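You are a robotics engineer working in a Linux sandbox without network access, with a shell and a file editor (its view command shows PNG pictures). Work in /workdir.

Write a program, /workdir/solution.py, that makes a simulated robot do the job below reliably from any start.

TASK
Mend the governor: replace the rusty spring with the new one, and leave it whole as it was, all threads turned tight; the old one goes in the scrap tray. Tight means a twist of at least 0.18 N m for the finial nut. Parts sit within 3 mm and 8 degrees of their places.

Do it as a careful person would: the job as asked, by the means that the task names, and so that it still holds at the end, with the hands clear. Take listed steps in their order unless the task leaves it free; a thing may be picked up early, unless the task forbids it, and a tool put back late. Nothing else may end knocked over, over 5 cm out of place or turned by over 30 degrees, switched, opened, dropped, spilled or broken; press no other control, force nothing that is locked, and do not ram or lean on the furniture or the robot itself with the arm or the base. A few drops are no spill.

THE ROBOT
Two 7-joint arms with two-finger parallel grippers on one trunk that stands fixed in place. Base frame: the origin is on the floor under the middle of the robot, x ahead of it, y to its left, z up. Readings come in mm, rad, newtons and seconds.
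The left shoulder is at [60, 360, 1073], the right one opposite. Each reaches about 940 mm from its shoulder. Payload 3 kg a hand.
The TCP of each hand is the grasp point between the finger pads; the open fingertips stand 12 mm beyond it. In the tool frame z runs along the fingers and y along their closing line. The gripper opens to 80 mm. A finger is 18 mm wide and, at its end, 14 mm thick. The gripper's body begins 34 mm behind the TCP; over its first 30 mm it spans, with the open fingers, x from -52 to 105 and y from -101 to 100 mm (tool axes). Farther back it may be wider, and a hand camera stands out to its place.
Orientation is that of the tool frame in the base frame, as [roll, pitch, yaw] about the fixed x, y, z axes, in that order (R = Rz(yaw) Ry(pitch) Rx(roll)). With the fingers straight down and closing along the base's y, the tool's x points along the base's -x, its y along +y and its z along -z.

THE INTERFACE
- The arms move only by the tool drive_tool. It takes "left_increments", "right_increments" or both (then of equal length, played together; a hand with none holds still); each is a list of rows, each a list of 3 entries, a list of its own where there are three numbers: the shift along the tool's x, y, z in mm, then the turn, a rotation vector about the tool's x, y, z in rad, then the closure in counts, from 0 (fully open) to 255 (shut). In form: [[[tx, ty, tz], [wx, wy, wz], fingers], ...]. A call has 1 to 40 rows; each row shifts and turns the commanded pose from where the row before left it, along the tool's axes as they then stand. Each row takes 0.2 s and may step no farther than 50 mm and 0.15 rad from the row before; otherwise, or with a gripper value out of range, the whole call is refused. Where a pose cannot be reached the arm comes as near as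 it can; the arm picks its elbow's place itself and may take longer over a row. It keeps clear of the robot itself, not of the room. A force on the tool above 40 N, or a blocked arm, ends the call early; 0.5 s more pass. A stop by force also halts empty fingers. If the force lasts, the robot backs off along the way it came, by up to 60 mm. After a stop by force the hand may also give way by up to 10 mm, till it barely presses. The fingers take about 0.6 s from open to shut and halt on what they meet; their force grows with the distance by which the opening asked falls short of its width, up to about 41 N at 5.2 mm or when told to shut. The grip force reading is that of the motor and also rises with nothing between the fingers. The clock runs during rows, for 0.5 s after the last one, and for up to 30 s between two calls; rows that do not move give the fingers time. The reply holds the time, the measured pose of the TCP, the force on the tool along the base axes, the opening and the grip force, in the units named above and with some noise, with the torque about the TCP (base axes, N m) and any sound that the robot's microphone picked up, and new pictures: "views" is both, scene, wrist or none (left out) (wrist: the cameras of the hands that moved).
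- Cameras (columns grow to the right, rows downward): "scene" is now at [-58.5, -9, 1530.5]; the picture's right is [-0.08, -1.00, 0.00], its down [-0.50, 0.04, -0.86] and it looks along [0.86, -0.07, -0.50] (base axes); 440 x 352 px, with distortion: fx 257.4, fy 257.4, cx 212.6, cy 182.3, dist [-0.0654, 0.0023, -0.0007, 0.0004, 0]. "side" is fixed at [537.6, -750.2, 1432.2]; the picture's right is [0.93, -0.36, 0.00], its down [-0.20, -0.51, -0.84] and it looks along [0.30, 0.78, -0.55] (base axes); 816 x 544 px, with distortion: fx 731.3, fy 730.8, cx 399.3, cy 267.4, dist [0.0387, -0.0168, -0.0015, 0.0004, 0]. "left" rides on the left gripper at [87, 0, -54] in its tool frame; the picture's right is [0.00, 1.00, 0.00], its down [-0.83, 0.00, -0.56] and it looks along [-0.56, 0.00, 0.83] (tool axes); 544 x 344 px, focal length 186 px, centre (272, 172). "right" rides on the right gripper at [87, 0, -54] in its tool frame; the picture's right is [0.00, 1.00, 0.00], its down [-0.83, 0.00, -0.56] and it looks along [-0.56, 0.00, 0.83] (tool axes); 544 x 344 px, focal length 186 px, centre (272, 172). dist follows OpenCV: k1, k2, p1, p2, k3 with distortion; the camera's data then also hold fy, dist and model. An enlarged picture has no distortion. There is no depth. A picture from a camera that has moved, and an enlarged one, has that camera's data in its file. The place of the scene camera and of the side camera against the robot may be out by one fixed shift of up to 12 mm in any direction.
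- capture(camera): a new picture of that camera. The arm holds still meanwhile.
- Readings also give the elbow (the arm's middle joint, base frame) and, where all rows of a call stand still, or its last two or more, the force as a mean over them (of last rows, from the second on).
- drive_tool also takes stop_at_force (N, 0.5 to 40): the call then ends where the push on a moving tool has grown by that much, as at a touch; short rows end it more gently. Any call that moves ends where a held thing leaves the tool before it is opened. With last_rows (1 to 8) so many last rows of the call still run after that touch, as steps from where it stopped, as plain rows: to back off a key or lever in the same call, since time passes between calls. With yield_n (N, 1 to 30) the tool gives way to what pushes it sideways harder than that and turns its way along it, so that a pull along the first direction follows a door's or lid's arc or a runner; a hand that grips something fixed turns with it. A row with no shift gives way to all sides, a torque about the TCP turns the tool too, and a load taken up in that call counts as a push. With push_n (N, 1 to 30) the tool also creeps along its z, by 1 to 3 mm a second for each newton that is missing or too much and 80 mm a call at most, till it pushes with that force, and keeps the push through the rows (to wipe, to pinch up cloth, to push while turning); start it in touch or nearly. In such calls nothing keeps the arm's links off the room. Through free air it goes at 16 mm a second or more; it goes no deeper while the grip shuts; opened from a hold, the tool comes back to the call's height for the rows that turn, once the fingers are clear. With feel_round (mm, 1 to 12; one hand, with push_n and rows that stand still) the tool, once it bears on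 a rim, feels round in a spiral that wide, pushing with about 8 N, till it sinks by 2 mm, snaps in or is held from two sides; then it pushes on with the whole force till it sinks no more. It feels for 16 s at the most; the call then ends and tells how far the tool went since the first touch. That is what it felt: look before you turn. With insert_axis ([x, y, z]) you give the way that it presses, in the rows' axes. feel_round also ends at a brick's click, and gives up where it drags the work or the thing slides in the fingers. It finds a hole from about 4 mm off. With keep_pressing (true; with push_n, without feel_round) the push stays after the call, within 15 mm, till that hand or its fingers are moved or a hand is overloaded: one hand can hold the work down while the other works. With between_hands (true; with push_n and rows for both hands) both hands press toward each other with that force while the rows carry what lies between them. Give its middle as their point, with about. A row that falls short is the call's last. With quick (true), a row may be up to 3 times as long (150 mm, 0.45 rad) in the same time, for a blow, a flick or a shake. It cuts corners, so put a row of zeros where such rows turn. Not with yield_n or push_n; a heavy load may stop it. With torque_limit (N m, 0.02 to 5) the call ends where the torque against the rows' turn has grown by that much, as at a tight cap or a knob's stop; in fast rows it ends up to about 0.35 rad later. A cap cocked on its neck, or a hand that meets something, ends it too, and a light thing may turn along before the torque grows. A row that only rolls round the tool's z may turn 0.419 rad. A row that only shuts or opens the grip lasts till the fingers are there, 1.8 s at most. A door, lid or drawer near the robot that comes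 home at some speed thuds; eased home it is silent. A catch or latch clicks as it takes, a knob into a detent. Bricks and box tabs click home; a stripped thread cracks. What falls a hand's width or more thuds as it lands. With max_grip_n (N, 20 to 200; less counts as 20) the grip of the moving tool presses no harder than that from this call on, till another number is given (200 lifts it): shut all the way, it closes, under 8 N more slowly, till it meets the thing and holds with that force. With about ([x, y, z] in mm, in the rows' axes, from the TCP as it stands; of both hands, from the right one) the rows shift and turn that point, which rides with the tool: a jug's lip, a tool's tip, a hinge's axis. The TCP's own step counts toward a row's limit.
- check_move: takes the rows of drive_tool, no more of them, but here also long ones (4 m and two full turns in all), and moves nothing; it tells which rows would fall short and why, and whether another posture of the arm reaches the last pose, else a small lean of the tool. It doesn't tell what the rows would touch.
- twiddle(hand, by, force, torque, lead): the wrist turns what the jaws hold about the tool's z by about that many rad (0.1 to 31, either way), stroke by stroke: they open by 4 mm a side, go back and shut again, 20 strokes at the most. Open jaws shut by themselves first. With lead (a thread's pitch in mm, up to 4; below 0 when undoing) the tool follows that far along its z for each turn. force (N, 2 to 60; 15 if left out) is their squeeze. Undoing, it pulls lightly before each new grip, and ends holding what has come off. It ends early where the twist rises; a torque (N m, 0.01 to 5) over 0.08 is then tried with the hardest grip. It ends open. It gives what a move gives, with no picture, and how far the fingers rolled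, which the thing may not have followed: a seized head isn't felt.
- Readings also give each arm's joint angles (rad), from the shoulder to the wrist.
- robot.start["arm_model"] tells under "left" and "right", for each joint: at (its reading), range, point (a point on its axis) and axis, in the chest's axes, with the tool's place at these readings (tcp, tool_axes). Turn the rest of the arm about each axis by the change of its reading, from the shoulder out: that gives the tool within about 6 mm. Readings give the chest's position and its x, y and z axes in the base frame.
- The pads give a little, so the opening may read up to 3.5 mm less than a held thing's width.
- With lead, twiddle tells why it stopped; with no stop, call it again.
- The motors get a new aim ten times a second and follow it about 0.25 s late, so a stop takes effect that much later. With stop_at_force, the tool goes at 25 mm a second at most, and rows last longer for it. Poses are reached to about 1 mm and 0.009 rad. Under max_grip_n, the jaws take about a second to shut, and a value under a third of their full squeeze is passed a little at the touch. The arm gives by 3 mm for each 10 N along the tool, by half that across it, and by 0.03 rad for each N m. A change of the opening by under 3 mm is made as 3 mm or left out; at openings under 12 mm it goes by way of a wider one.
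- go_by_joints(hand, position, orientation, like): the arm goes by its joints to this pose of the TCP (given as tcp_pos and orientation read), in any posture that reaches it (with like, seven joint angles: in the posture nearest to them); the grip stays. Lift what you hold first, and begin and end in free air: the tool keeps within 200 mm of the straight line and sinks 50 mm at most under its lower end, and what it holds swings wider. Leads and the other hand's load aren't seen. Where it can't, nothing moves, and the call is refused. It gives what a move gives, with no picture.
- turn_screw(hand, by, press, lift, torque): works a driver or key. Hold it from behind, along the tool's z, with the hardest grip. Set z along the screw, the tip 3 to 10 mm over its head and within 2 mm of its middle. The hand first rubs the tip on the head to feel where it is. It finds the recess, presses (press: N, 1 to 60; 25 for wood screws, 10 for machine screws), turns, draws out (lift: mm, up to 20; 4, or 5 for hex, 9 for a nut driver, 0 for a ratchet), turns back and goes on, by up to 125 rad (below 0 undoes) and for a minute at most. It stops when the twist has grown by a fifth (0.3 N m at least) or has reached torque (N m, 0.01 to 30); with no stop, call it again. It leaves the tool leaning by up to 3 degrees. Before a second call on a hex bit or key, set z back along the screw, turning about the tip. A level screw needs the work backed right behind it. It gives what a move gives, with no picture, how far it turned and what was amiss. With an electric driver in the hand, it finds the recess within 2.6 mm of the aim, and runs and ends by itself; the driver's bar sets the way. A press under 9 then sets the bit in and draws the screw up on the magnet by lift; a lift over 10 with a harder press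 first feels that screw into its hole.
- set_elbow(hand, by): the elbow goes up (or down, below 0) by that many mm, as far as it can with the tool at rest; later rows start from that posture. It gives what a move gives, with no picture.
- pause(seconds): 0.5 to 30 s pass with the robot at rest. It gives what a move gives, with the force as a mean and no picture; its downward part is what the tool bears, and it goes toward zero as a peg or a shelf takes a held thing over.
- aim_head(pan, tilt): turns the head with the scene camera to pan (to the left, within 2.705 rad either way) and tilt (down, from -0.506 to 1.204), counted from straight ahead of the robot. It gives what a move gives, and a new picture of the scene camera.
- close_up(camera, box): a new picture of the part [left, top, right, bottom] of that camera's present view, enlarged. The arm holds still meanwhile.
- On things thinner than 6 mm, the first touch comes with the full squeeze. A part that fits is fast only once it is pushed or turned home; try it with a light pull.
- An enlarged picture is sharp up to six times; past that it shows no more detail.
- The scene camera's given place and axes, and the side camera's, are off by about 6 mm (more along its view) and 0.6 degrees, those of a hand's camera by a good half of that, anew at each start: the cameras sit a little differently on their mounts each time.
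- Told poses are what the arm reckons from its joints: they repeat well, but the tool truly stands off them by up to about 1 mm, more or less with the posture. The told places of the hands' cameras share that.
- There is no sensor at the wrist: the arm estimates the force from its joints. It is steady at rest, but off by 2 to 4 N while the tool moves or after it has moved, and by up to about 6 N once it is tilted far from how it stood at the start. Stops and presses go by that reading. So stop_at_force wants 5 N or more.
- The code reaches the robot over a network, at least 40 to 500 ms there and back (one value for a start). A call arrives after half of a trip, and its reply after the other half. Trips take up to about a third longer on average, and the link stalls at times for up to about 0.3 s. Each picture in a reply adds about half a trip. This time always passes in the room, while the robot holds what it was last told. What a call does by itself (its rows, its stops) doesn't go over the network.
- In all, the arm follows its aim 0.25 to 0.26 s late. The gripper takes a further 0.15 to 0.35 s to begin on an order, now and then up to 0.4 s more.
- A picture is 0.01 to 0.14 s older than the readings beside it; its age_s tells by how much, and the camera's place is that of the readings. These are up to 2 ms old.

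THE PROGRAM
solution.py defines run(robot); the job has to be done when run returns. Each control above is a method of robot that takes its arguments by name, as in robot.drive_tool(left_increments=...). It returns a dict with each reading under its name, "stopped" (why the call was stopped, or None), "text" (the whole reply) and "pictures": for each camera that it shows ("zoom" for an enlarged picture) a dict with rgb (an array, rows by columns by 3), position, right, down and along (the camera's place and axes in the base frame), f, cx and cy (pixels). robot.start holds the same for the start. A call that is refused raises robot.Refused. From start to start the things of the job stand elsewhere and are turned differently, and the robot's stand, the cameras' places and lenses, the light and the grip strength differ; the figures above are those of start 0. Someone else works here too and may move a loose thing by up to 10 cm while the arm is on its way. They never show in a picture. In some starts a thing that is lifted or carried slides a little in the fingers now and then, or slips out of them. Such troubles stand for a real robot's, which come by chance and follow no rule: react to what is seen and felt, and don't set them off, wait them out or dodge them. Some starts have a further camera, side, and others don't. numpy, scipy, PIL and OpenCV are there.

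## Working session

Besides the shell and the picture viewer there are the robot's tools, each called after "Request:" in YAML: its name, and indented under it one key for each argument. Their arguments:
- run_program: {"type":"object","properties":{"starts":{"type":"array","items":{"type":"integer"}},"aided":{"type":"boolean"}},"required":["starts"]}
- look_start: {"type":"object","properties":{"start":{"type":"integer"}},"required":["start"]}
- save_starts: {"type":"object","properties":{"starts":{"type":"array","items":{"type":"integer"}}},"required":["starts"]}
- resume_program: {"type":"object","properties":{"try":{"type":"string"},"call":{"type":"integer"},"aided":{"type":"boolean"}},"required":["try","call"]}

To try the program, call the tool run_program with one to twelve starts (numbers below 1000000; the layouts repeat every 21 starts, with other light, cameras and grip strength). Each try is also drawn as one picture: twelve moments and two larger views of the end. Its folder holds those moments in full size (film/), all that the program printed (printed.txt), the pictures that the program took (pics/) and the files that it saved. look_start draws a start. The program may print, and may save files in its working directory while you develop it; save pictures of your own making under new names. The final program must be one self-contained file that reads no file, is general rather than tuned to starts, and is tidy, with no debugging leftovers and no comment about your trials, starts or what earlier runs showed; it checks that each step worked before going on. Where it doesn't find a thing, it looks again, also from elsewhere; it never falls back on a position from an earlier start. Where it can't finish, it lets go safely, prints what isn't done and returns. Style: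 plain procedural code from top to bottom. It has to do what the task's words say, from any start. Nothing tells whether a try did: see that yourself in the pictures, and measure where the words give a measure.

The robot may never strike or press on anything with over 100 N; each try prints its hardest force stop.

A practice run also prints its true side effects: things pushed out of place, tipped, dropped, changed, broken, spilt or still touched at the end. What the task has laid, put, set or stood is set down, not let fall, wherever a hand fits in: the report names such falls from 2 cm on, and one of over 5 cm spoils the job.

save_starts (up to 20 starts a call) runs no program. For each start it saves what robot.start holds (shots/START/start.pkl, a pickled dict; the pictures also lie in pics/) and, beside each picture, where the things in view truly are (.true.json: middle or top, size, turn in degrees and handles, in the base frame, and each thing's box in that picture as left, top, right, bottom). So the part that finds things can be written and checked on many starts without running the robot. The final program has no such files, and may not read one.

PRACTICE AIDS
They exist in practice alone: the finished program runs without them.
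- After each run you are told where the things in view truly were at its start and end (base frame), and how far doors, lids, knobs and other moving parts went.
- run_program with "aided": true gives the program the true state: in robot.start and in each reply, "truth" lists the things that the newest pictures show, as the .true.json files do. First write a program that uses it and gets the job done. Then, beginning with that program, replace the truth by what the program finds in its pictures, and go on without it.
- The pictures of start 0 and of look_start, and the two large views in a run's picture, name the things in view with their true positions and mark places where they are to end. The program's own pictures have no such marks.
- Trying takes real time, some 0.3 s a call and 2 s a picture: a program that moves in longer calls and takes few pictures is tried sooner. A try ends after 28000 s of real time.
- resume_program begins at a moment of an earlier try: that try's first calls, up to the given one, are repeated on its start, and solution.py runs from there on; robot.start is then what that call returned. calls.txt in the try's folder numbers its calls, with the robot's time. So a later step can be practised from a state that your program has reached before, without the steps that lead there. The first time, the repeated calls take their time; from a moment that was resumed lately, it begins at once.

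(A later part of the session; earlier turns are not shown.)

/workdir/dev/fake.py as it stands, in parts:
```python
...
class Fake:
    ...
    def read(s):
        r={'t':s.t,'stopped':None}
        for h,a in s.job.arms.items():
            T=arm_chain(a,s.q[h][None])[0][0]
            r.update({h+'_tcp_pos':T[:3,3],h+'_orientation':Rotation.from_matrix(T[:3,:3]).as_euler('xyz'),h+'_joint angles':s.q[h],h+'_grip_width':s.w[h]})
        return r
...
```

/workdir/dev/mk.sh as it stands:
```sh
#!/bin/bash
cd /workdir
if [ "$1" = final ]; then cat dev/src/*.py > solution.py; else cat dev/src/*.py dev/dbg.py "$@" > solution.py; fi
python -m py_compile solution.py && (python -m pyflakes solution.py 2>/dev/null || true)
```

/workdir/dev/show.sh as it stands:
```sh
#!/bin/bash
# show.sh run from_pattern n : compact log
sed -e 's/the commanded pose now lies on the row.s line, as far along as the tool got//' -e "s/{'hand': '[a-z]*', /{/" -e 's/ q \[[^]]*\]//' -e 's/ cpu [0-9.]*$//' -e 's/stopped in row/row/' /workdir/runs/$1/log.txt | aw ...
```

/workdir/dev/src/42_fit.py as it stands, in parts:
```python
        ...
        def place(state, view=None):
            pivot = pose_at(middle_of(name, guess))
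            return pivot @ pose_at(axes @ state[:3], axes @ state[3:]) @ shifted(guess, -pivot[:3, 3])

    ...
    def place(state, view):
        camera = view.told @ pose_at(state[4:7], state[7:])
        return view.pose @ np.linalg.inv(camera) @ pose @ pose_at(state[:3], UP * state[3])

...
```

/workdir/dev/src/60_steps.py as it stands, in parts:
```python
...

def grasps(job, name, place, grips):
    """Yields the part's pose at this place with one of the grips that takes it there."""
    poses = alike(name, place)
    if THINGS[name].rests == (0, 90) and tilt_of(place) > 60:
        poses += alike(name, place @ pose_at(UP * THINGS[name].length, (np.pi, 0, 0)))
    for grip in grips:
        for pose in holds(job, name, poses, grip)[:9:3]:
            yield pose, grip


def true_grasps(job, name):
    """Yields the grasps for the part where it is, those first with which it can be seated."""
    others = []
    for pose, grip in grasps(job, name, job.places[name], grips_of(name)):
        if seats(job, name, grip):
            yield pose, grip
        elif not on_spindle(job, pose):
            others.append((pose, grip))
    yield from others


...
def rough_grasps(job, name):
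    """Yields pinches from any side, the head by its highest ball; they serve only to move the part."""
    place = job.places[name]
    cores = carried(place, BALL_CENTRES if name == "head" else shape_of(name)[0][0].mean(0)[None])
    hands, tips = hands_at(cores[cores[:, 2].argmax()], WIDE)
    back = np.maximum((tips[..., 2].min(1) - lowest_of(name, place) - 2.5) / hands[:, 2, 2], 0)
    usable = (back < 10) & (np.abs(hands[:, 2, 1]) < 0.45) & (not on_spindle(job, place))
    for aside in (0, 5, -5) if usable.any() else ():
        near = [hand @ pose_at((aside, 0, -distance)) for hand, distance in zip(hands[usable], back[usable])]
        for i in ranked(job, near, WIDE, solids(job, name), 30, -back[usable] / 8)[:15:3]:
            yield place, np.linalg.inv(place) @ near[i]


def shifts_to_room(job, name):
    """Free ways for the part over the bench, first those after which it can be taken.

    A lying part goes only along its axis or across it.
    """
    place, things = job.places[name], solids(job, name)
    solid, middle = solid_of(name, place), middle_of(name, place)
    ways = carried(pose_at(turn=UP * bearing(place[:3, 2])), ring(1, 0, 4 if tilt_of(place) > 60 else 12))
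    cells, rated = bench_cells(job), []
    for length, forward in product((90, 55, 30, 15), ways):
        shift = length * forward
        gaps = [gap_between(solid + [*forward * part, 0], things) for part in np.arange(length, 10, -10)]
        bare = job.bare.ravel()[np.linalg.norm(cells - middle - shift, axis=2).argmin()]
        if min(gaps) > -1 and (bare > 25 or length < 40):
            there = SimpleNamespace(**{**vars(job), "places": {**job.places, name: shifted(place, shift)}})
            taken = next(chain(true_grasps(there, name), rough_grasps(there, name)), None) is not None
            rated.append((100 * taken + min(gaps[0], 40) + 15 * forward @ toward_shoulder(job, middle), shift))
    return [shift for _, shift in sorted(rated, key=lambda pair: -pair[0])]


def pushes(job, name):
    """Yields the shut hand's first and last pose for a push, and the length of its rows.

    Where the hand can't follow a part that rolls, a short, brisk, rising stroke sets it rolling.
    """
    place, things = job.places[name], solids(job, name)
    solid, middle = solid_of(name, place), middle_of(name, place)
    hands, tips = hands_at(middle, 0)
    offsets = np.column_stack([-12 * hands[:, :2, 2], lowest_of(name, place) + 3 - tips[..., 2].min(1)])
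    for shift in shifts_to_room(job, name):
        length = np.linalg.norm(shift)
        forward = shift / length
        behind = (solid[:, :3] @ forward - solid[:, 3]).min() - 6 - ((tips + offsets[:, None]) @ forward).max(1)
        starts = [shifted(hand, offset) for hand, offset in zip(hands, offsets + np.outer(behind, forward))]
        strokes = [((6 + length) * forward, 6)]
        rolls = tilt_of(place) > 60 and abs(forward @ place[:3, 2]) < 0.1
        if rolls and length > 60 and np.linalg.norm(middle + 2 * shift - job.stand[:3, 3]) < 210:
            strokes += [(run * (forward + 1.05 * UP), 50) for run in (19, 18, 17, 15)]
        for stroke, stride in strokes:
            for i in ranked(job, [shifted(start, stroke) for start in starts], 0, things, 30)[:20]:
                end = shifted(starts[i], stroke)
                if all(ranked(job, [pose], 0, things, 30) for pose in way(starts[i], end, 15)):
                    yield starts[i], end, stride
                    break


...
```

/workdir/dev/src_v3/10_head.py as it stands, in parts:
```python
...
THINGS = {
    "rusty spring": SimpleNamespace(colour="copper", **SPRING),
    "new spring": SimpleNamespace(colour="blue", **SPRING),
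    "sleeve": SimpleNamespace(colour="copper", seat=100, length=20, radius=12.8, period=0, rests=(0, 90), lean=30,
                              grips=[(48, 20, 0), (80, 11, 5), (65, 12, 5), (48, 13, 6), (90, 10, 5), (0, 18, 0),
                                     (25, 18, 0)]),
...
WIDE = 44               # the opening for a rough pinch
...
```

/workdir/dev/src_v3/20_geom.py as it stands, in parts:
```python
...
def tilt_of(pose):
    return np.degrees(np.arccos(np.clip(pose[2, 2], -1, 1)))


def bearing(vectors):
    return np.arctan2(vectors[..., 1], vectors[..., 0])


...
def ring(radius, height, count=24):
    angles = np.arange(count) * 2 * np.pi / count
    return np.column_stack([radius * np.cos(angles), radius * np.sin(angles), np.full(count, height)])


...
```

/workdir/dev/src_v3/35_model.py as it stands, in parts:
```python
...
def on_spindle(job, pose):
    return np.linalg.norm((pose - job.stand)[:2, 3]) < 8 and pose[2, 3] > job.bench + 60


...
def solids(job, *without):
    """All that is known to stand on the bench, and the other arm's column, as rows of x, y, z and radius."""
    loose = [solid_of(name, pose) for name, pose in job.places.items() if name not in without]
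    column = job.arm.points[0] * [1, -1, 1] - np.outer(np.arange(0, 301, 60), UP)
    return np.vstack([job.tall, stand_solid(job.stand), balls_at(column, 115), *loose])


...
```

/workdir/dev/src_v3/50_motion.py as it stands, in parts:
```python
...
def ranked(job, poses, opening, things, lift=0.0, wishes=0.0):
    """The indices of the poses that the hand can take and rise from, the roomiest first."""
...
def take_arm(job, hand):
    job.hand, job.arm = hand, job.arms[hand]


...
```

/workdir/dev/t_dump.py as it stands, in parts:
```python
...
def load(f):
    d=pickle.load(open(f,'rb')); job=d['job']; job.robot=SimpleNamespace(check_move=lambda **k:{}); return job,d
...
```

```bash
cd /workdir && python - <<'E'
def sub(f,a,b):
    s=open(f).read(); assert s.count(a)==1,(f,a,s.count(a)); open(f,'w').write(s.replace(a,b))
S='dev/src/60_steps.py'
sub(S,'''    usable = (back < 10) & (np.abs(hands[:, 2, 1]) < 0.45) & (not on_spindle(job, place))
''','''    usable = (back < 10) & (np.abs(hands[:, 2, 1]) < 0.45) & (not on_spindle(job, place))
    if name == "head":
        usable &= np.abs(hands[:, :3, 1] @ place[:3, 2]) < 0.4
''')
sub(S,"ranked(job, near, WIDE, solids(job, name), 30, -back[usable] / 8)","ranked(job, near, WIDE, solids(job), 30, -back[usable] / 8)")
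sub(S,'''def true_grasps(job, name):''','''def true_grasps(job, name):''')
sub(S,'''    if THINGS[name].rests == (0, 90) and tilt_of(place) > 60:
''','''    if can_roll(name, place):
''')
sub(S,'''def grasps(job, name, place, grips):''','''def can_roll(name, place):
    """Springs and sleeve roll when they lie, and either of their ends can then be the top."""
    return THINGS[name].rests == (0, 90) and tilt_of(place) > 60


def grasps(job, name, place, grips):''')
sub(S,"    A lying part goes only along its axis or across it.","    A part that can roll goes only along its axis or across it.")
sub(S,"ring(1, 0, 4 if tilt_of(place) > 60 else 12))","ring(1, 0, 4 if can_roll(name, place) else 12))")
sub(S,"rolls = tilt_of(place) > 60 and abs(","rolls = can_roll(name, place) and abs(")
E
ls runs/045_start39/dump* runs/045_start29/dump*; cat > /tmp/t1.py <<'E'
exec(open('dev/t_dump.py').read().split("if __name__")[0])
job,d=load(glob.glob('runs/045_start39/dump*fail.pkl')[0])
print(job.hand,job.main,job.stand[:3,3],np.degrees(bearing(job.stand[:3,0])),{k:(v[:3,3],round(tilt_of(v))) for k,v in job.places.items()})
print(job.places['nut'][:3,2])
for hand in (job.main,job.helper):
    take_arm(job,hand)
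    t=time.time()
    print(hand,'true',len(list(islice(true_grasps(job,'nut'),3))),'rough',len(list(islice(rough_grasps(job,'nut'),3))),time.time()-t)
    print('shifts',shifts_to_room(job,'nut')[:8],time.time()-t)
    for s,e,st in islice(pushes(job,'nut'),3): print(s[:3,3],e[:3,3],st,180-tilt_of(s),time.time()-t)
E
python /tmp/t1.py
```

```text
runs/045_start29/dump01_ready.pkl
runs/045_start29/dump02_travel.pkl
runs/045_start29/dump03_travel.pkl
runs/045_start29/dump04_fail.pkl
runs/045_start39/dump01_ready.pkl
runs/045_start39/dump02_fail.pkl
Still running in the background as job /tmp/bash_jobs.1000/6141810df4cd (pid 10808).
```

View /workdir/runs/045_start39/film.png

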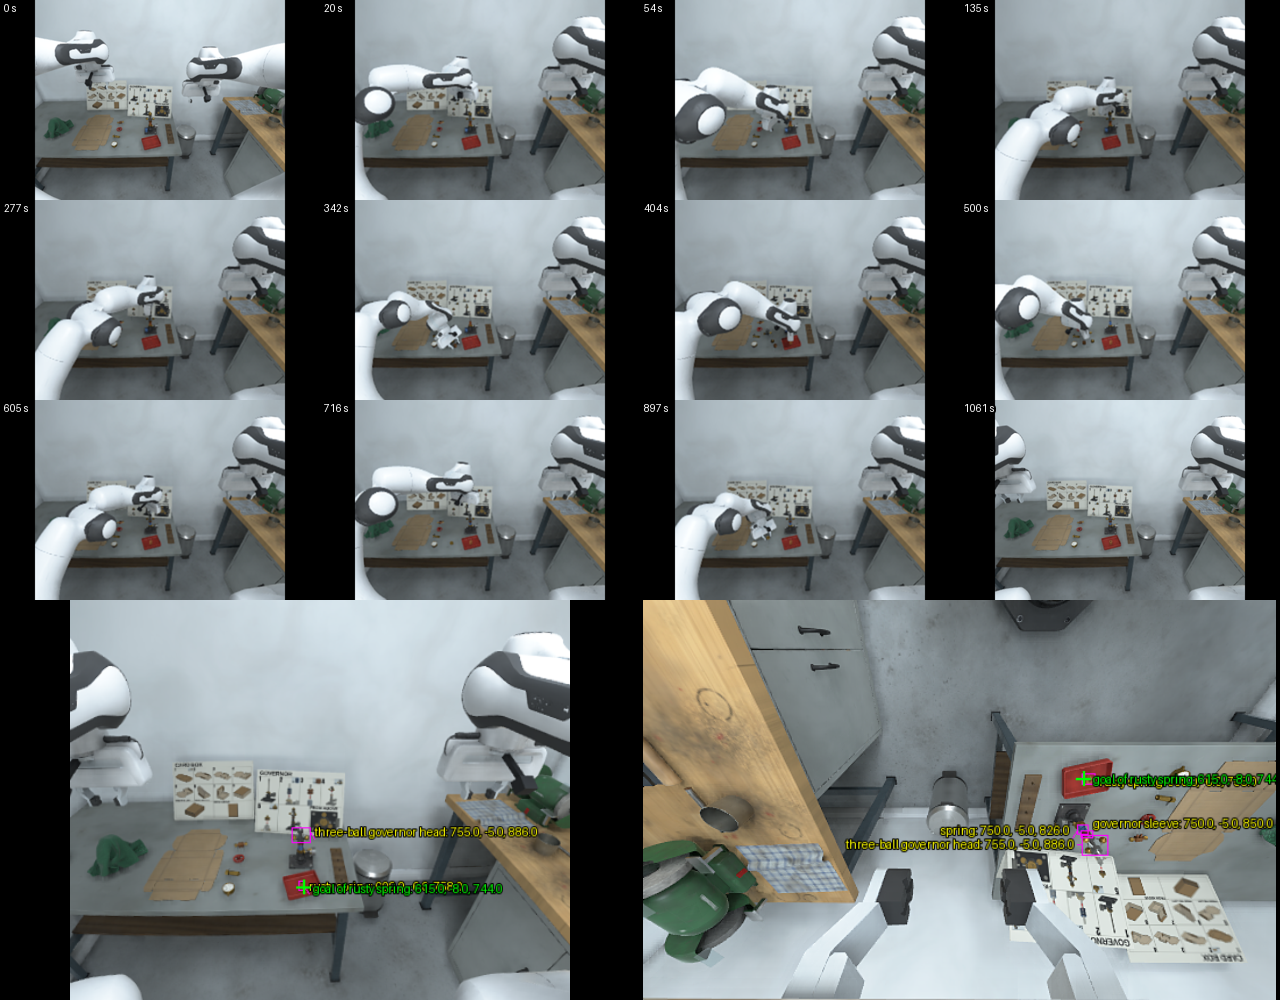

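```bash
sleep 120; cat /tmp/bash_jobs.1000/6141810df4cd/stdout; cat /tmp/bash_jobs.1000/6141810df4cd/rc; uptime
```

```text
runs/045_start29/dump01_ready.pkl
runs/045_start29/dump02_travel.pkl
runs/045_start29/dump03_travel.pkl
runs/045_start29/dump04_fail.pkl
runs/045_start39/dump01_ready.pkl
runs/045_start39/dump02_fail.pkl
left left [750.51  -4.86 739.55] -90.04633781868388 {'tray': (array([615.94,  -7.74, 739.55]), 0), 'rusty spring': (array([609.39,  -5.81, 743.75]), 0), 'new spring': (array([750.89,  -4.86, 813.17]), 0), 'sleeve': (array([749.84,  -4.67, 841.18]), 0), 'head': (array([750.32,  -5.14, 859.7 ]), 0), 'nut': (array([811.96, -41.91, 757.54]), 132)}
[-0.69 -0.29 -0.67]
left true 0 rough 0 3.7401788234710693
shifts [array([11.56, 89.25,  0.  ]), array([54.64, 71.51,  0.  ]), array([33.39, 43.7 ,  0.  ]), array([50.77, 21.15,  0.  ]), array([ -7.07, -54.54,   0.  ]), array([ 21.15, -50.77,   0.  ]), array([ 43.7 , -33.39,   0.  ]), array([54.54, -7.07,  0.  ])] 91.04246473312378
right true 0 rough 0 10.67537522315979
shifts [array([ -7.07, -54.54,   0.  ]), array([ 21.15, -50.77,   0.  ]), array([-33.39, -43.7 ,   0.  ]), array([ 43.7 , -33.39,   0.  ]), array([54.54, -7.07,  0.  ]), array([ 11.54, -27.69,   0.  ]), array([ 23.84, -18.21,   0.  ]), array([ -3.85, -29.75,   0.  ])] 122.43722534179688
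[784.75 -75.94 759.14] [797.5  -59.25 759.14] 6 26.0 412.9910731315613
[799.9  -82.03 759.14] [802.6  -61.21 759.14] 6 26.0 421.7365345954895
0
 09:24:10 up 18:09,  0 users,  load average: 0.73, 0.90, 0.56
```

```bash
cd /workdir && dev/mk.sh && timeout 550 python dev/fake.py 3 "[0]" 2>&1 | tail -5
```

```text
3 0 ok nL_ hL_ sL_ rL_14 nR_90 nL^ sL^ hL^ nL^ fails 0 elbow -379 18s
```

Request:
run_program:
  starts: [42,39,24,29,23,26,27,28,30,34,35,36]
  aided: true

```text
start 42: the program ran to its end; ended at 1169 s after 498 calls; force stops 0; side effects: none; picture: runs/048_start42/film.png
truly, at the start (base frame, mm): spring middle [866.0, -128.0, 751.0], turned -88.0 degrees; governor sleeve middle [800.0, -155.0, 850.0], turned -90.0 degrees; three-ball governor head middle [805.0, -155.0, 886.0], turned -90.0 degrees; finial nut middle [800.0, -155.0, 925.0], turned -90.0 degrees; rusty spring middle [800.0, -155.0, 826.0], turned -90.0 degrees; scrap tray top [735.0, -5.0, 744.0], turned -90.0 degrees
truly, at the end (base frame, mm): spring middle [800.0, -155.0, 826.0], turned -10.0 degrees; governor sleeve middle [800.0, -155.0, 850.0], turned -139.0 degrees; three-ball governor head middle [805.0, -155.0, 886.0], turned -91.0 degrees; finial nut middle [800.0, -155.0, 925.0], turned -131.0 degrees; rusty spring middle [734.0, -11.0, 758.0], turned -1.0 degrees; scrap tray top [735.0, -5.0, 744.0], turned -90.0 degrees
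truly, parts that move: brown card box right side turns from 90 (shut) to 0 (open) degrees: 0 at the start, 0 to 0 on the way, 0 at the end; brown card box right back ear turns from 90 (shut) to 0 (open) degrees: 0 at the start, 0 to 0 on the way, 0 at the end; brown card box right front ear turns from 90 (shut) to 0 (open) degrees: -0 at the start, -0 to -0 on the way, -0 at the end; brown card box right lid wing turns from 90 (shut) to 0 (open) degrees: 0 at the start, 0 to 0 on the way, 0 at the end; brown card box inner wall turns from 90 (shut) to 0 (open) degrees: 0 at the start, 0 to 0 on the way, 0 at the end; brown card box front wall turns from 90 (shut) to 0 (open) degrees: -0 at the start, -0 to -0 on the way, -0 at the end
The governor is mended.

start 39: the program ran to its end; ended at 769 s after 241 calls; force stops 0; side effects: none; picture: runs/048_start39/film.png
truly, at the start (base frame, mm): spring middle [738.0, 29.0, 762.0], turned 31.0 degrees; governor sleeve middle [750.0, -5.0, 850.0], turned -90.0 degrees; three-ball governor head middle [755.0, -5.0, 886.0], turned -90.0 degrees; finial nut middle [750.0, -5.0, 925.0], turned -90.0 degrees; rusty spring middle [750.0, -5.0, 826.0], turned -90.0 degrees; scrap tray top [615.0, -8.0, 744.0], turned -165.0 degrees; peg board middle [715.0, -160.0, 750.0], turned -90.0 degrees
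truly, at the end (base frame, mm): spring middle [750.0, -5.0, 826.0], turned 12.0 degrees; governor sleeve middle [750.0, -6.0, 850.0], turned -118.0 degrees; three-ball governor head middle [755.0, -6.0, 886.0], turned -91.0 degrees; finial nut middle [750.0, -5.0, 925.0], turned 128.0 degrees; rusty spring middle [607.0, -8.0, 758.0], turned 12.0 degrees; scrap tray top [615.0, -8.0, 744.0], turned -165.0 degrees
truly, parts that move: brown card box right side turns from 90 (shut) to 0 (open) degrees: 0 at the start, 0 to 0 on the way, 0 at the end; brown card box right front ear turns from 90 (shut) to 0 (open) degrees: -0 at the start, -0 to -0 on the way, -0 at the end; brown card box right back ear turns from 90 (shut) to 0 (open) degrees: 0 at the start, 0 to 0 on the way, 0 at the end; brown card box wall top turns from 90 (shut) to 0 (open) degrees: -0 at the start, -0 to -0 on the way, -0 at the end; brown card box front wall turns from 90 (shut) to 0 (open) degrees: -0 at the start, -0 to -0 on the way, -0 at the end; brown card box right lid wing turns from 90 (shut) to 0 (open) degrees: 0 at the start, 0 to 0 on the way, 0 at the end; brown card box inner wall turns from 90 (shut) to 0 (open) degrees: 0 at the start, 0 to 0 on the way, 0 at the end
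The governor is mended.

start 24: the program ran to its end; ended at 860 s after 327 calls; force stops 0; side effects: none; picture: runs/048_start24/film.png
truly, at the start (base frame, mm): spring middle [606.0, -161.0, 751.0], turned 32.0 degrees; governor sleeve middle [545.0, -100.0, 850.0], turned -180.0 degrees; three-ball governor head middle [545.0, -105.0, 886.0], turned -180.0 degrees; finial nut middle [545.0, -100.0, 925.0], turned -180.0 degrees; rusty spring middle [545.0, -100.0, 826.0], turned -180.0 degrees; scrap tray top [551.0, 23.0, 744.0], turned 48.0 degrees; leaflet middle [551.0, -426.0, 873.0], turned -177.0 degrees
truly, at the end (base frame, mm): spring middle [545.0, -100.0, 826.0], turned 82.0 degrees; governor sleeve middle [545.0, -100.0, 850.0], turned 140.0 degrees; three-ball governor head middle [545.0, -106.0, 886.0], turned 180.0 degrees; finial nut middle [545.0, -100.0, 925.0], turned -131.0 degrees; rusty spring middle [557.0, 29.0, 758.0], turned 140.0 degrees; scrap tray top [551.0, 23.0, 744.0], turned 48.0 degrees
truly, parts that move: brown card box right side turns from 90 (shut) to 0 (open) degrees: 0 at the start, 0 to 0 on the way, 0 at the end; brown card box right back ear turns from 90 (shut) to 0 (open) degrees: 0 at the start, 0 to 0 on the way, 0 at the end; brown card box right front ear turns from 90 (shut) to 0 (open) degrees: -0 at the start, -0 to -0 on the way, -0 at the end; brown card box right lid wing turns from 90 (shut) to 0 (open) degrees: 0 at the start, 0 to 0 on the way, 0 at the end
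The sleeve is not in the fingers.
The governor is mended.

start 29: the program ran to its end; ended at 894 s after 343 calls; force stops 0; side effects: none; picture: runs/048_start29/film.png
truly, at the start (base frame, mm): spring middle [695.0, -99.0, 754.0], turned -64.0 degrees; governor sleeve middle [750.0, -5.0, 850.0], turned -90.0 degrees; three-ball governor head middle [755.0, -5.0, 886.0], turned -90.0 degrees; finial nut middle [750.0, -5.0, 925.0], turned -90.0 degrees; rusty spring middle [750.0, -5.0, 826.0], turned -90.0 degrees; scrap tray top [685.0, 145.0, 744.0], turned -90.0 degrees; pressure gauge middle [600.0, 264.0, 749.0], turned -82.0 degrees; steam whistle middle [691.0, 264.0, 749.0], turned -100.0 degrees; brown card box right front ear middle [630.0, 352.0, 741.0], turned to -0.0 degrees (shut 90.0, open 0.0); scrap tray middle [685.0, 145.0, 752.0], turned -90.0 degrees; brown card box right side middle [720.0, 352.0, 741.0], turned to 0.0 degrees (shut 90.0, open 0.0); peg board middle [715.0, -160.0, 750.0], turned -90.0 degrees; brown card box inner wall middle [583.0, 465.0, 741.0], turned to 0.0 degrees (shut 90.0, open 0.0); brown card box wall top middle [607.0, 465.0, 741.0], turned to -0.0 degrees (shut 90.0, open 0.0); red handwheel middle [775.0, 260.0, 749.0], turned -90.0 degrees; brown card box front wall middle [632.0, 465.0, 741.0], turned to -0.0 degrees (shut 90.0, open 0.0)
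truly, at the end (base frame, mm): spring middle [750.0, -5.0, 826.0], turned -87.0 degrees; governor sleeve middle [750.0, -5.0, 850.0], turned -69.0 degrees; three-ball governor head middle [748.0, 0.0, 886.0], turned 29.0 degrees; finial nut middle [750.0, -5.0, 925.0], turned 55.0 degrees; rusty spring middle [686.0, 136.0, 758.0], turned -100.0 degrees; scrap tray top [685.0, 145.0, 744.0], turned -90.0 degrees
truly, parts that move: brown card box right front ear turns from 90 (shut) to 0 (open) degrees: -0 at the start, -0 to -0 on the way, -0 at the end; brown card box right side turns from 90 (shut) to 0 (open) degrees: 0 at the start, 0 to 0 on the way, 0 at the end; brown card box inner wall turns from 90 (shut) to 0 (open) degrees: 0 at the start, 0 to 0 on the way, 0 at the end; brown card box wall top turns from 90 (shut) to 0 (open) degrees: -0 at the start, -0 to -0 on the way, -0 at the end; brown card box front wall turns from 90 (shut) to 0 (open) degrees: -0 at the start, -0 to -0 on the way, -0 at the end; brown card box right back ear turns from 90 (shut) to 0 (open) degrees: 0 at the start, 0 to 0 on the way, 0 at the end; brown card box right lid wing turns from 90 (shut) to 0 (open) degrees: 0 at the start, 0 to 0 on the way, 0 at the end
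The new spring is not in the fingers.
The head is not in the fingers.
The governor is mended.

start 23: the program ran to its end; ended at 1248 s after 318 calls; force stops 0; side effects: none; picture: runs/048_start23/film.png
truly, at the start (base frame, mm): spring middle [413.0, -196.0, 754.0], turned 47.0 degrees; governor sleeve middle [495.0, -150.0, 850.0], turned -180.0 degrees; three-ball governor head middle [495.0, -155.0, 886.0], turned -180.0 degrees; finial nut middle [495.0, -150.0, 925.0], turned -180.0 degrees; rusty spring middle [495.0, -150.0, 826.0], turned -180.0 degrees; scrap tray top [645.0, -85.0, 744.0], turned -180.0 degrees; leaflet middle [502.0, -423.0, 873.0], turned -177.0 degrees
truly, at the end (base frame, mm): spring middle [495.0, -150.0, 826.0], turned -48.0 degrees; governor sleeve middle [495.0, -150.0, 850.0], turned -68.0 degrees; three-ball governor head middle [495.0, -156.0, 886.0], turned 180.0 degrees; finial nut middle [495.0, -150.0, 925.0], turned -14.0 degrees; rusty spring middle [637.0, -86.0, 758.0], turned -167.0 degrees; scrap tray top [645.0, -85.0, 744.0], turned 180.0 degrees
truly, parts that move: brown card box right side turns from 90 (shut) to 0 (open) degrees: 0 at the start, 0 to 0 on the way, 0 at the end; brown card box right back ear turns from 90 (shut) to 0 (open) degrees: 0 at the start, 0 to 0 on the way, 0 at the end; brown card box right front ear turns from 90 (shut) to 0 (open) degrees: -0 at the start, -0 to -0 on the way, -0 at the end; brown card box right lid wing turns from 90 (shut) to 0 (open) degrees: 0 at the start, 0 to 0 on the way, 0 at the end
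The nut is not in the fingers.
The governor is mended.

start 26: the program ran to its end; ended at 764 s after 235 calls; force stops 0; side effects: none; picture: runs/048_start26/film.png
truly, at the start (base frame, mm): spring middle [463.0, -26.0, 754.0], turned -175.0 degrees; governor sleeve middle [545.0, -200.0, 850.0], turned -180.0 degrees; three-ball governor head middle [545.0, -205.0, 886.0], turned -180.0 degrees; finial nut middle [545.0, -200.0, 925.0], turned -180.0 degrees; rusty spring middle [545.0, -200.0, 826.0], turned -180.0 degrees; scrap tray top [695.0, -135.0, 744.0], turned -180.0 degrees; leaflet middle [556.0, -454.0, 873.0], turned -178.0 degrees; pressure gauge middle [814.0, -50.0, 749.0], turned -172.0 degrees; scrap tray middle [695.0, -135.0, 752.0], turned -180.0 degrees
truly, at the end (base frame, mm): spring middle [545.0, -200.0, 826.0], turned 178.0 degrees; governor sleeve middle [545.0, -200.0, 850.0], turned 161.0 degrees; three-ball governor head middle [545.0, -205.0, 886.0], turned 180.0 degrees; finial nut middle [545.0, -200.0, 925.0], turned -78.0 degrees; rusty spring middle [685.0, -132.0, 758.0], turned -41.0 degrees; scrap tray top [695.0, -135.0, 744.0], turned -180.0 degrees
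truly, parts that move: brown card box right side turns from 90 (shut) to 0 (open) degrees: 0 at the start, 0 to 0 on the way, 0 at the end; brown card box right back ear turns from 90 (shut) to 0 (open) degrees: 0 at the start, 0 to 0 on the way, 0 at the end; brown card box right front ear turns from 90 (shut) to 0 (open) degrees: -0 at the start, -0 to -0 on the way, -0 at the end; brown card box inner wall turns from 90 (shut) to 0 (open) degrees: 0 at the start, 0 to 0 on the way, 0 at the end; brown card box right lid wing turns from 90 (shut) to 0 (open) degrees: 0 at the start, 0 to 0 on the way, 0 at the end
The governor is mended.

start 27: the program ran to its end; ended at 813 s after 243 calls; force stops 0; side effects: none; picture: runs/048_start27/film.png
truly, at the start (base frame, mm): spring middle [473.0, 2.0, 754.0], turned -69.0 degrees; governor sleeve middle [545.0, -50.0, 850.0], turned -180.0 degrees; three-ball governor head middle [545.0, -55.0, 886.0], turned -180.0 degrees; finial nut middle [545.0, -50.0, 925.0], turned -180.0 degrees; rusty spring middle [545.0, -50.0, 826.0], turned -180.0 degrees; scrap tray top [695.0, 15.0, 744.0], turned -180.0 degrees; leaflet middle [546.0, -267.0, 873.0], turned -179.0 degrees
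truly, at the end (base frame, mm): spring middle [545.0, -50.0, 826.0], turned -151.0 degrees; governor sleeve middle [545.0, -50.0, 850.0], turned -40.0 degrees; three-ball governor head middle [545.0, -55.0, 886.0], turned 180.0 degrees; finial nut middle [545.0, -50.0, 925.0], turned -171.0 degrees; rusty spring middle [689.0, 14.0, 758.0], turned -48.0 degrees; scrap tray top [695.0, 15.0, 744.0], turned -180.0 degrees
truly, parts that move: brown card box right side turns from 90 (shut) to 0 (open) degrees: 0 at the start, 0 to 0 on the way, 0 at the end; brown card box right back ear turns from 90 (shut) to 0 (open) degrees: 0 at the start, 0 to 0 on the way, 0 at the end; brown card box right front ear turns from 90 (shut) to 0 (open) degrees: -0 at the start, -0 to -0 on the way, -0 at the end; brown card box right lid wing turns from 90 (shut) to 0 (open) degrees: 0 at the start, 0 to 0 on the way, 0 at the end; brown card box inner wall turns from 90 (shut) to 0 (open) degrees: 0 at the start, 0 to 0 on the way, 0 at the end
The governor is mended.

start 28: the program ran to its end; ended at 778 s after 255 calls; force stops 0; side effects: none; picture: runs/048_start28/film.png
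truly, at the start (base frame, mm): spring middle [633.0, -200.0, 754.0], turned 123.0 degrees; governor sleeve middle [545.0, -100.0, 850.0], turned -180.0 degrees; three-ball governor head middle [545.0, -105.0, 886.0], turned -180.0 degrees; finial nut middle [545.0, -100.0, 925.0], turned -180.0 degrees; rusty spring middle [545.0, -100.0, 826.0], turned -180.0 degrees; scrap tray top [695.0, -35.0, 744.0], turned -180.0 degrees; leaflet middle [550.0, -414.0, 873.0], turned -176.0 degrees
truly, at the end (base frame, mm): spring middle [545.0, -100.0, 826.0], turned 130.0 degrees; governor sleeve middle [545.0, -100.0, 850.0], turned -94.0 degrees; three-ball governor head middle [545.0, -105.0, 886.0], turned -179.0 degrees; finial nut middle [545.0, -100.0, 925.0], turned -93.0 degrees; rusty spring middle [687.0, -36.0, 758.0], turned -168.0 degrees; scrap tray top [695.0, -35.0, 744.0], turned 180.0 degrees
truly, parts that move: brown card box right side turns from 90 (shut) to 0 (open) degrees: 0 at the start, 0 to 0 on the way, 0 at the end; brown card box right back ear turns from 90 (shut) to 0 (open) degrees: 0 at the start, 0 to 0 on the way, 0 at the end; brown card box right front ear turns from 90 (shut) to 0 (open) degrees: -0 at the start, -0 to -0 on the way, -0 at the end; brown card box right lid wing turns from 90 (shut) to 0 (open) degrees: 0 at the start, 0 to 0 on the way, 0 at the end
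The sleeve is not in the fingers.
The governor is mended.

start 30: the program ran to its end; ended at 711 s after 245 calls; force stops 0; side effects: none; picture: runs/048_start30/film.png
truly, at the start (base frame, mm): spring middle [777.0, 5.0, 754.0], turned -65.0 degrees; governor sleeve middle [750.0, -105.0, 850.0], turned -90.0 degrees; three-ball governor head middle [755.0, -105.0, 886.0], turned -90.0 degrees; finial nut middle [750.0, -105.0, 925.0], turned -90.0 degrees; rusty spring middle [750.0, -105.0, 826.0], turned -90.0 degrees; scrap tray top [614.0, -129.0, 744.0], turned -6.0 degrees; steam whistle middle [691.0, 164.0, 749.0], turned -100.0 degrees; pressure gauge middle [600.0, 164.0, 749.0], turned -82.0 degrees; brown card box right front ear middle [630.0, 252.0, 741.0], turned to -0.0 degrees (shut 90.0, open 0.0); brown card box right side middle [720.0, 252.0, 741.0], turned to 0.0 degrees (shut 90.0, open 0.0); red handwheel middle [775.0, 160.0, 749.0], turned -90.0 degrees; brown card box front wall middle [632.0, 365.0, 741.0], turned to -0.0 degrees (shut 90.0, open 0.0); brown card box wall top middle [607.0, 365.0, 741.0], turned to -0.0 degrees (shut 90.0, open 0.0); brown card box right back ear middle [808.0, 252.0, 741.0], turned to 0.0 degrees (shut 90.0, open 0.0); brown card box middle [720.0, 365.0, 741.0], turned -90.0 degrees; brown card box inner wall middle [583.0, 365.0, 741.0], turned to 0.0 degrees (shut 90.0, open 0.0)
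truly, at the end (base frame, mm): spring middle [750.0, -105.0, 826.0], turned -70.0 degrees; governor sleeve middle [750.0, -105.0, 850.0], turned -1.0 degrees; three-ball governor head middle [755.0, -105.0, 886.0], turned -90.0 degrees; finial nut middle [750.0, -105.0, 925.0], turned 46.0 degrees; rusty spring middle [607.0, -124.0, 758.0], turned 169.0 degrees; scrap tray top [614.0, -129.0, 744.0], turned -5.0 degrees
truly, parts that move: brown card box right front ear turns from 90 (shut) to 0 (open) degrees: -0 at the start, -0 to -0 on the way, -0 at the end; brown card box right side turns from 90 (shut) to 0 (open) degrees: 0 at the start, 0 to 0 on the way, 0 at the end; brown card box front wall turns from 90 (shut) to 0 (open) degrees: -0 at the start, -0 to -0 on the way, -0 at the end; brown card box wall top turns from 90 (shut) to 0 (open) degrees: -0 at the start, -0 to -0 on the way, -0 at the end; brown card box right back ear turns from 90 (shut) to 0 (open) degrees: 0 at the start, 0 to 0 on the way, 0 at the end; brown card box inner wall turns from 90 (shut) to 0 (open) degrees: 0 at the start, 0 to 0 on the way, 0 at the end; brown card box right lid wing turns from 90 (shut) to 0 (open) degrees: 0 at the start, 0 to 0 on the way, 0 at the end
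The governor is mended.

start 34: the program ran to its end; ended at 708 s after 253 calls; force stops 0; side effects: gv spring on the floor; picture: runs/048_start34/film.png
truly, at the start (base frame, mm): spring middle [383.0, -11.0, 754.0], turned -165.0 degrees; governor sleeve middle [445.0, -100.0, 850.0], turned -180.0 degrees; three-ball governor head middle [445.0, -105.0, 886.0], turned -180.0 degrees; finial nut middle [445.0, -100.0, 925.0], turned -180.0 degrees; rusty spring middle [445.0, -100.0, 826.0], turned -180.0 degrees; scrap tray top [595.0, -35.0, 744.0], turned -180.0 degrees; leaflet middle [445.0, -393.0, 873.0], turned -174.0 degrees; pressure gauge middle [714.0, 50.0, 749.0], turned -172.0 degrees
truly, at the end (base frame, mm): spring middle [-277.0, 317.0, 11.0], turned 71.0 degrees; governor sleeve middle [509.0, -191.0, 750.0], turned 151.0 degrees; three-ball governor head middle [364.0, -219.0, 766.0], turned 160.0 degrees; finial nut middle [487.0, 50.0, 753.0], turned 128.0 degrees; rusty spring middle [589.0, -35.0, 758.0], turned -63.0 degrees; scrap tray top [595.0, -35.0, 744.0], turned 180.0 degrees; leaflet middle [445.0, -393.0, 873.0], turned -174.0 degrees
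truly, parts that move: brown card box right side turns from 90 (shut) to 0 (open) degrees: 0 at the start, 0 to 0 on the way, 0 at the end; brown card box right back ear turns from 90 (shut) to 0 (open) degrees: 0 at the start, 0 to 0 on the way, 0 at the end; brown card box right front ear turns from 90 (shut) to 0 (open) degrees: -0 at the start, -0 to -0 on the way, -0 at the end; brown card box right lid wing turns from 90 (shut) to 0 (open) degrees: 0 at the start, 0 to 0 on the way, 0 at the end; brown card box wall top turns from 90 (shut) to 0 (open) degrees: -0 at the start, -0 to -0 on the way, -0 at the end
The new spring is not in the fingers.
Stopped: the new spring is nowhere to be seen. Not done: new spring to the spindle, sleeve to the spindle, head to the spindle, nut to the spindle

start 35: the program ran to its end; ended at 771 s after 249 calls; force stops 0; side effects: none; picture: runs/048_start35/film.png
truly, at the start (base frame, mm): spring middle [679.0, -54.0, 751.0], turned 86.0 degrees; governor sleeve middle [750.0, -105.0, 850.0], turned -90.0 degrees; three-ball governor head middle [755.0, -105.0, 886.0], turned -90.0 degrees; finial nut middle [750.0, -105.0, 925.0], turned -90.0 degrees; rusty spring middle [750.0, -105.0, 826.0], turned -90.0 degrees; scrap tray top [685.0, 45.0, 744.0], turned -90.0 degrees; pressure gauge middle [600.0, 164.0, 749.0], turned -82.0 degrees; steam whistle middle [691.0, 163.0, 749.0], turned -100.0 degrees; brown card box right front ear middle [630.0, 252.0, 741.0], turned to -0.0 degrees (shut 90.0, open 0.0); scrap tray middle [685.0, 45.0, 752.0], turned -90.0 degrees; brown card box right side middle [720.0, 252.0, 741.0], turned to 0.0 degrees (shut 90.0, open 0.0); red handwheel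 middle [775.0, 160.0, 749.0], turned -90.0 degrees; brown card box wall top middle [607.0, 365.0, 741.0], turned to -0.0 degrees (shut 90.0, open 0.0); brown card box front wall middle [632.0, 365.0, 741.0], turned to -0.0 degrees (shut 90.0, open 0.0)
truly, at the end (base frame, mm): spring middle [750.0, -106.0, 826.0], turned 117.0 degrees; governor sleeve middle [750.0, -106.0, 850.0], turned -149.0 degrees; three-ball governor head middle [755.0, -106.0, 886.0], turned -94.0 degrees; finial nut middle [750.0, -105.0, 925.0], turned -158.0 degrees; rusty spring middle [684.0, 41.0, 758.0], turned 2.0 degrees; scrap tray top [685.0, 45.0, 744.0], turned -90.0 degrees
truly, parts that move: brown card box right front ear turns from 90 (shut) to 0 (open) degrees: -0 at the start, -0 to -0 on the way, -0 at the end; brown card box right side turns from 90 (shut) to 0 (open) degrees: 0 at the start, 0 to 0 on the way, 0 at the end; brown card box wall top turns from 90 (shut) to 0 (open) degrees: -0 at the start, -0 to -0 on the way, -0 at the end; brown card box front wall turns from 90 (shut) to 0 (open) degrees: -0 at the start, -0 to -0 on the way, -0 at the end; brown card box right back ear turns from 90 (shut) to 0 (open) degrees: 0 at the start, 0 to 0 on the way, 0 at the end; brown card box right lid wing turns from 90 (shut) to 0 (open) degrees: 0 at the start, 0 to 0 on the way, 0 at the end; brown card box inner wall turns from 90 (shut) to 0 (open) degrees: 0 at the start, 0 to 0 on the way, 0 at the end
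The governor is mended.

start 36: the program ran to its end; ended at 702 s after 241 calls; force stops 0; side effects: none; picture: runs/048_start36/film.png
truly, at the start (base frame, mm): spring middle [420.0, -35.0, 762.0], turned 45.0 degrees; governor sleeve middle [545.0, -100.0, 850.0], turned -180.0 degrees; three-ball governor head middle [545.0, -105.0, 886.0], turned -180.0 degrees; finial nut middle [545.0, -100.0, 925.0], turned -180.0 degrees; rusty spring middle [545.0, -100.0, 826.0], turned -180.0 degrees; scrap tray top [695.0, -35.0, 744.0], turned -180.0 degrees; leaflet middle [548.0, -386.0, 873.0], turned -178.0 degrees; peg board middle [433.0, -41.0, 750.0], turned 158.0 degrees
truly, at the end (base frame, mm): spring middle [545.0, -100.0, 826.0], turned 4.0 degrees; governor sleeve middle [545.0, -100.0, 850.0], turned -16.0 degrees; three-ball governor head middle [545.0, -106.0, 886.0], turned 179.0 degrees; finial nut middle [545.0, -100.0, 925.0], turned -48.0 degrees; rusty spring middle [687.0, -33.0, 758.0], turned 148.0 degrees; scrap tray top [695.0, -35.0, 744.0], turned 180.0 degrees
truly, parts that move: brown card box right side turns from 90 (shut) to 0 (open) degrees: 0 at the start, 0 to 0 on the way, 0 at the end; brown card box right back ear turns from 90 (shut) to 0 (open) degrees: 0 at the start, 0 to 0 on the way, 0 at the end; brown card box right front ear turns from 90 (shut) to 0 (open) degrees: -0 at the start, -0 to -0 on the way, -0 at the end; brown card box right lid wing turns from 90 (shut) to 0 (open) degrees: 0 at the start, 0 to 0 on the way, 0 at the end
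The governor is mended.
```

```bash
cd /workdir && dev/show.sh 048_start34 130 175 230; echo ------; dev/show.sh 048_start23 215 330 200 | grep -v "fit[0-9]* nut found" | head -80
```

```text
 531.5 #134        fit13 tray found 0.90 mid [595.7 -35.2 751.9] tilt 0.0 moved [ 0.6 -0.2  0. ] | err [ 0.7 -0.2 -0.1] true tilt 0 yaw -180.0
 531.5 #134      set_down
 531.5 #134        carry
 535.0 #138            fit14 rusty spring found 1.00 mid [597.2 -35.1 791.5] tilt 9.0 moved [ 1.6 -0.   0.4] | err [ 0.2 -0.1  1.5] true tilt 9 yaw -60.0
 536.4 #139          = carry goal [592.5 -35.2 747. ] tcp [598.4 -35.5 799.8] tilt 31 head 0 w 21.1
 536.4 #139        lower
 539.7 #140            > drive_tool {'stop_at_force': 6} tcp [598.1 -35.4 770.8] w 21.1 F [ 0.1  0.5 -1.6] | row 12 (left hand): touch;  
 539.7 #140          = lower 0.8
 542.5 #142    find rusty spring
 569.9 #161        fit15 rusty spring found 1.00 mid [588.7 -34.2 758.8] tilt 0.0 moved [-3.5 -0.7  2.9] | err [-0.3  0.8  0.8] true tilt 0 yaw -63.0
 569.9 #161        fit16 rusty spring found 0.45 mid [588.9 -34.3 753.9] tilt 0.0 moved [ 0.3 -0.   0. ] | err [-0.1  0.7 -4.1] true tilt 0 yaw -63.0
 569.9 #161        fit17 rusty spring found 0.88 mid [588.5 -34.4 758.8] tilt 2.7 moved [-0.1 -0.1 -0. ] | err [-0.5  0.6  0.8] true tilt 0 yaw -63.0
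 569.9 #161  bring new spring spindle
 569.9 #161    pick new spring
 573.1 #163        > set_elbow {'by': 27.20449821920829} tcp [591.5 -34.  844.4] w 37.1 F [-0.8 -0.8 -2.1] |  [ 296.1  253.1 1272. ]
 581.5 #167        fit18 new spring found 0.93 mid [383.7  -9.7 753.9] tilt 0.0 moved [0.6 0.4 0. ] | err [ 0.7  1.3 -0.1] true tilt 0 yaw -165.0
 588.5 #171      = pick held new spring tcp [383.1  -9.8 795. ] tilt 50 head -134 w 21.2
 588.5 #171    put_on_spindle new spring
 588.5 #171      carry
 592.3 #174          > drive_tool {} tcp [426.3 -69.7 932.4] w 0.0 F [-2.   1.1 -1.4] | heard: thud row 7 (left hand): the held thing left the tool 
 592.3 #174          travel failed to [444.9 -99.6 961.4] dump 3 tcp [426.3 -69.7 932.4] tilt 48 head -158 w 0.0
 593.6 #175          > drive_tool {} tcp [426.4 -69.9 932.5] w 40.0 F [-1.4 -0.1 -1.8] | heard: thud, thud, thud, thud 
 593.6 #175        = carry None tcp [426.4 -69.9 932.5] tilt 48 head -158 w 40.0
 593.6 #175    find new spring
------
 904.5 #219          fit24 new spring found 1.00 mid [ 393.8 -203.6  784.5] tilt 0.3 moved [-0.1 -0.4  0.6] | err [-0.2  0.4  0.5] true tilt 0 yaw 34.0
 906.0 #220        = carry goal [ 393.4 -203.7  740.2] tcp [ 393.3 -204.2  794.3] tilt 0 head 80 w 21.3
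 906.0 #220      lower
 909.5 #221          > drive_tool {'stop_at_force': 6} tcp [ 393.5 -204.3  765.2] w 21.3 F [1.3 2.9 0.7] | row 12 (left hand): touch;  
 909.5 #221        = lower 0.4
 912.6 #224        fit25 new spring found 1.00 mid [ 393.7 -204.1  754.1] tilt 0.4 moved [0.3 0.6 0. ] | err [ 0.7 -0.1  0.1] true tilt 0 yaw 34.0
 912.6 #224    pick new spring
 920.2 #230        fit26 new spring found 1.00 mid [ 393.5 -204.6  754.1] tilt 0.4 moved [-0.2 -0.5  0. ] | err [ 0.5 -0.6  0.1] true tilt 0 yaw 34.0
 927.8 #234      = pick held new spring tcp [ 393.4 -204.7  795.2] tilt 50 head 61 w 20.9
 927.8 #234    put_on_spindle new spring
 927.8 #234      carry
 935.0 #238          fit27 new spring found 0.92 mid [ 494.9 -149.4  950.2] tilt 0.5 moved [ 0.3 -0.1 -0. ] | err [-0.1 -0.4  1.2] true tilt 1 yaw -47.0
 936.6 #239        = carry goal [ 495.4 -149.7  812.2] tcp [ 495.3 -149.5  961. ] tilt 50 head -20 w 20.9
 936.6 #239      lower
 939.6 #240          > drive_tool {'stop_at_force': 6} tcp [ 495.5 -149.6  936.1] w 20.9 F [ 3.5 -1.4  0.6] | row 11 (left hand): touch;  
 941.0 #241          > drive_tool {'stop_at_force': 6} tcp [ 495.5 -149.5  936.1] w 20.9 F [ 3.6 -1.2  0.8] | row 3 (left hand): touch;  
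 941.0 #241        = lower 98.7
 952.0 #242        > drive_tool {'push_n': 8, 'feel_round': 4} tcp [ 495.2 -150.2  856.3] w 20.9 F [3.1 0.2 1.3] | the left tool went since the first touch: [-0.2, -0.7, -79.9] 
 952.0 #242      lower
 954.5 #243          > drive_tool {'stop_at_force': 6} tcp [ 495.3 -150.   838.1] w 20.9 F [3.  0.1 1.8] | row 8 (left hand): touch;  
 954.5 #243        = lower 0.7
 957.4 #246        fit28 new spring found 0.83 mid [ 495.6 -149.9  826.1] tilt 0.0 moved [ 0.2 -0.3 -0.3] | err [0.6 0.1 0.1] true tilt 0 yaw -48.0
 957.4 #246  bring sleeve spindle
 957.4 #246    pick sleeve
 966.6 #251        fit29 sleeve found 1.00 mid [418.2  13.6 750.1] tilt 0.3 moved [0.7 0.7 0. ] | err [1.2 0.6 0.1] true tilt 0 yaw 180.0
 974.2 #255      = pick held sleeve tcp [417.6  14.3 790.1] tilt 48 head -100 w 25.1
 974.2 #255    put_on_spindle sleeve
 974.2 #255      carry
 976.1 #256          > set_elbow {'by': 145.37190203623754} tcp [417.9  14.1 790.2] w 25.1 F [ 0.6  1.  -0.3] | left hand out of reach, approached as far as the arm can: row 1 [ 356.   352.1 1211.3]
 988.4 #262          fit30 sleeve found 1.00 mid [ 499.  -149.2  943.3] tilt 0.3 moved [ 2.6  0.4 -2.4] | err [ 1.  -0.2  2.3] true tilt 0 yaw -68.0
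 989.9 #263        = carry goal [ 495.4 -149.7  840.2] tcp [ 492.9 -150.3  958.9] tilt 48 head 10 w 24.9
 989.9 #263      lower
 997.6 #264          > drive_tool {'stop_at_force': 6} tcp [ 494.2 -150.4  864.6] w 24.9 F [ 2.6  1.6 -0.2] | row 34 (left hand): touch;  
 997.6 #264        = lower 1.8
1004.1 #265        > drive_tool {'push_n': 8, 'feel_round': 4} tcp [ 493.3 -149.9  864.8] w 24.9 F [3.  0.5 0.6] | the left tool went since the first touch: [-0.9, 0.5, 0.0] row 3 (left hand): it sank
1007.1 #268        fit31 sleeve found 0.87 mid [ 494.5 -149.2  851.5] tilt 0.0 moved [-0.9  0.4 -0.8] | err [-0.5  0.8  1.5] true tilt 0 yaw -67.0
1007.1 #268  bring head spindle
1007.1 #268    pick head
1011.0 #270        > set_elbow {'by': 37.568748147662745} tcp [ 459.7 -156.1  895.1] w 37.8 F [4.3 0.6 0.7] |  [ 217.1  189.1 1303.1]
1020.1 #275        fit32 head found 0.94 mid [513.9 -11.8 765.8] tilt 0.3 moved [-0.   0.1  0.1] | err [-1.1  4.2 -0.2] true tilt 0 yaw -159.0
1027.8 #279      = pick held head tcp [514.2 -11.3 822.2] tilt 1 head 111 w 23.6
1027.8 #279    put_on_spindle head
1027.8 #279      carry
1032.6 #283          fit33 head found 0.94 mid [ 495.2 -149.8  961.6] tilt 0.9 moved [0.  0.3 0.4] | err [0.2 5.2 0.6] true tilt 1 yaw 180.0
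1034.2 #284        = carry goal [ 495.4 -149.7  860.2] tcp [ 495.3 -150.   989.2] tilt 1 head 90 w 23.6
1034.2 #284      lower
1040.5 #285          > drive_tool {'stop_at_force': 6} tcp [ 495.  -150.4  912.7] w 23.6 F [ 0.5  2.2 -1.5] | row 27 (left hand): touch;  
1040.5 #285        = lower 0.1
1043.4 #288        fit34 head found 0.95 mid [ 495.4 -150.2  886.9] tilt 0.0 moved [-0.  -0.5  0.6] | err [0.4 5.8 0.9] true tilt 0 yaw 180.0
1043.4 #288  bring nut spindle
1043.4 #288    pick nut
1058.8 #297      = pick held nut tcp [430.1 -58.8 784.1] tilt 0 head 99 w 25.8
1058.8 #297    put_on_spindle nut
1058.8 #297      carry
1065.3 #302        = carry goal [ 495.4 -149.7  912.2] tcp [ 495.3 -150.1  951.1] tilt 1 head 110 w 25.8
1065.3 #302      lower
1067.7 #303          > drive_tool {'stop_at_force': 6} tcp [ 495.2 -150.5  935.4] w 25.8 F [-0.3  2.   1.3] | row 8 (left hand): touch;  
1069.3 #304          > drive_tool {'stop_at_force': 6} tcp [ 495.1 -150.4  933.4] w 25.8 F [0.2 1.8 1.8] | row 3 (left hand): touch;  
1069.3 #304        = lower 0.3
1069.3 #304      tighten
1124.6 #306          > twiddle {'by': 12.5, 'force': 22, 'lead': 1.25, 'torque': 0.25} tcp [ 494.5 -149.6  930.4] w 41.0 F [1.3 2.1 0.2] | fingers rolled: 12.497 strokes: 5 
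1179.9 #308          > twiddle {'by': 12.5, 'force': 22, 'lead': 1.25, 'torque': 0.25} tcp [ 494.9 -150.1  928.8] w 41.0 F [-1.1  2.5  0.7] | fingers rolled: 12.497 strokes: 6 
1231.8 #310          > twiddle {'by': 12.5, 'force': 22, 'lead': 1.25, 'torque': 0.25} tcp [ 494.9 -150.1  926.2] w 41.2 F [0.3 2.3 1.3] | fingers rolled: 10.664 strokes: 6 stopped: the twist at the w
1236.5 #313          > drive_tool {'torque_limit': 0.25} tcp [ 494.9 -149.7  926.4] w 26.0 F [-1.3  2.6  1.4] | row 2 (left hand): the torque grew by the amount asked 
1236.5 #313        = tighten True
```

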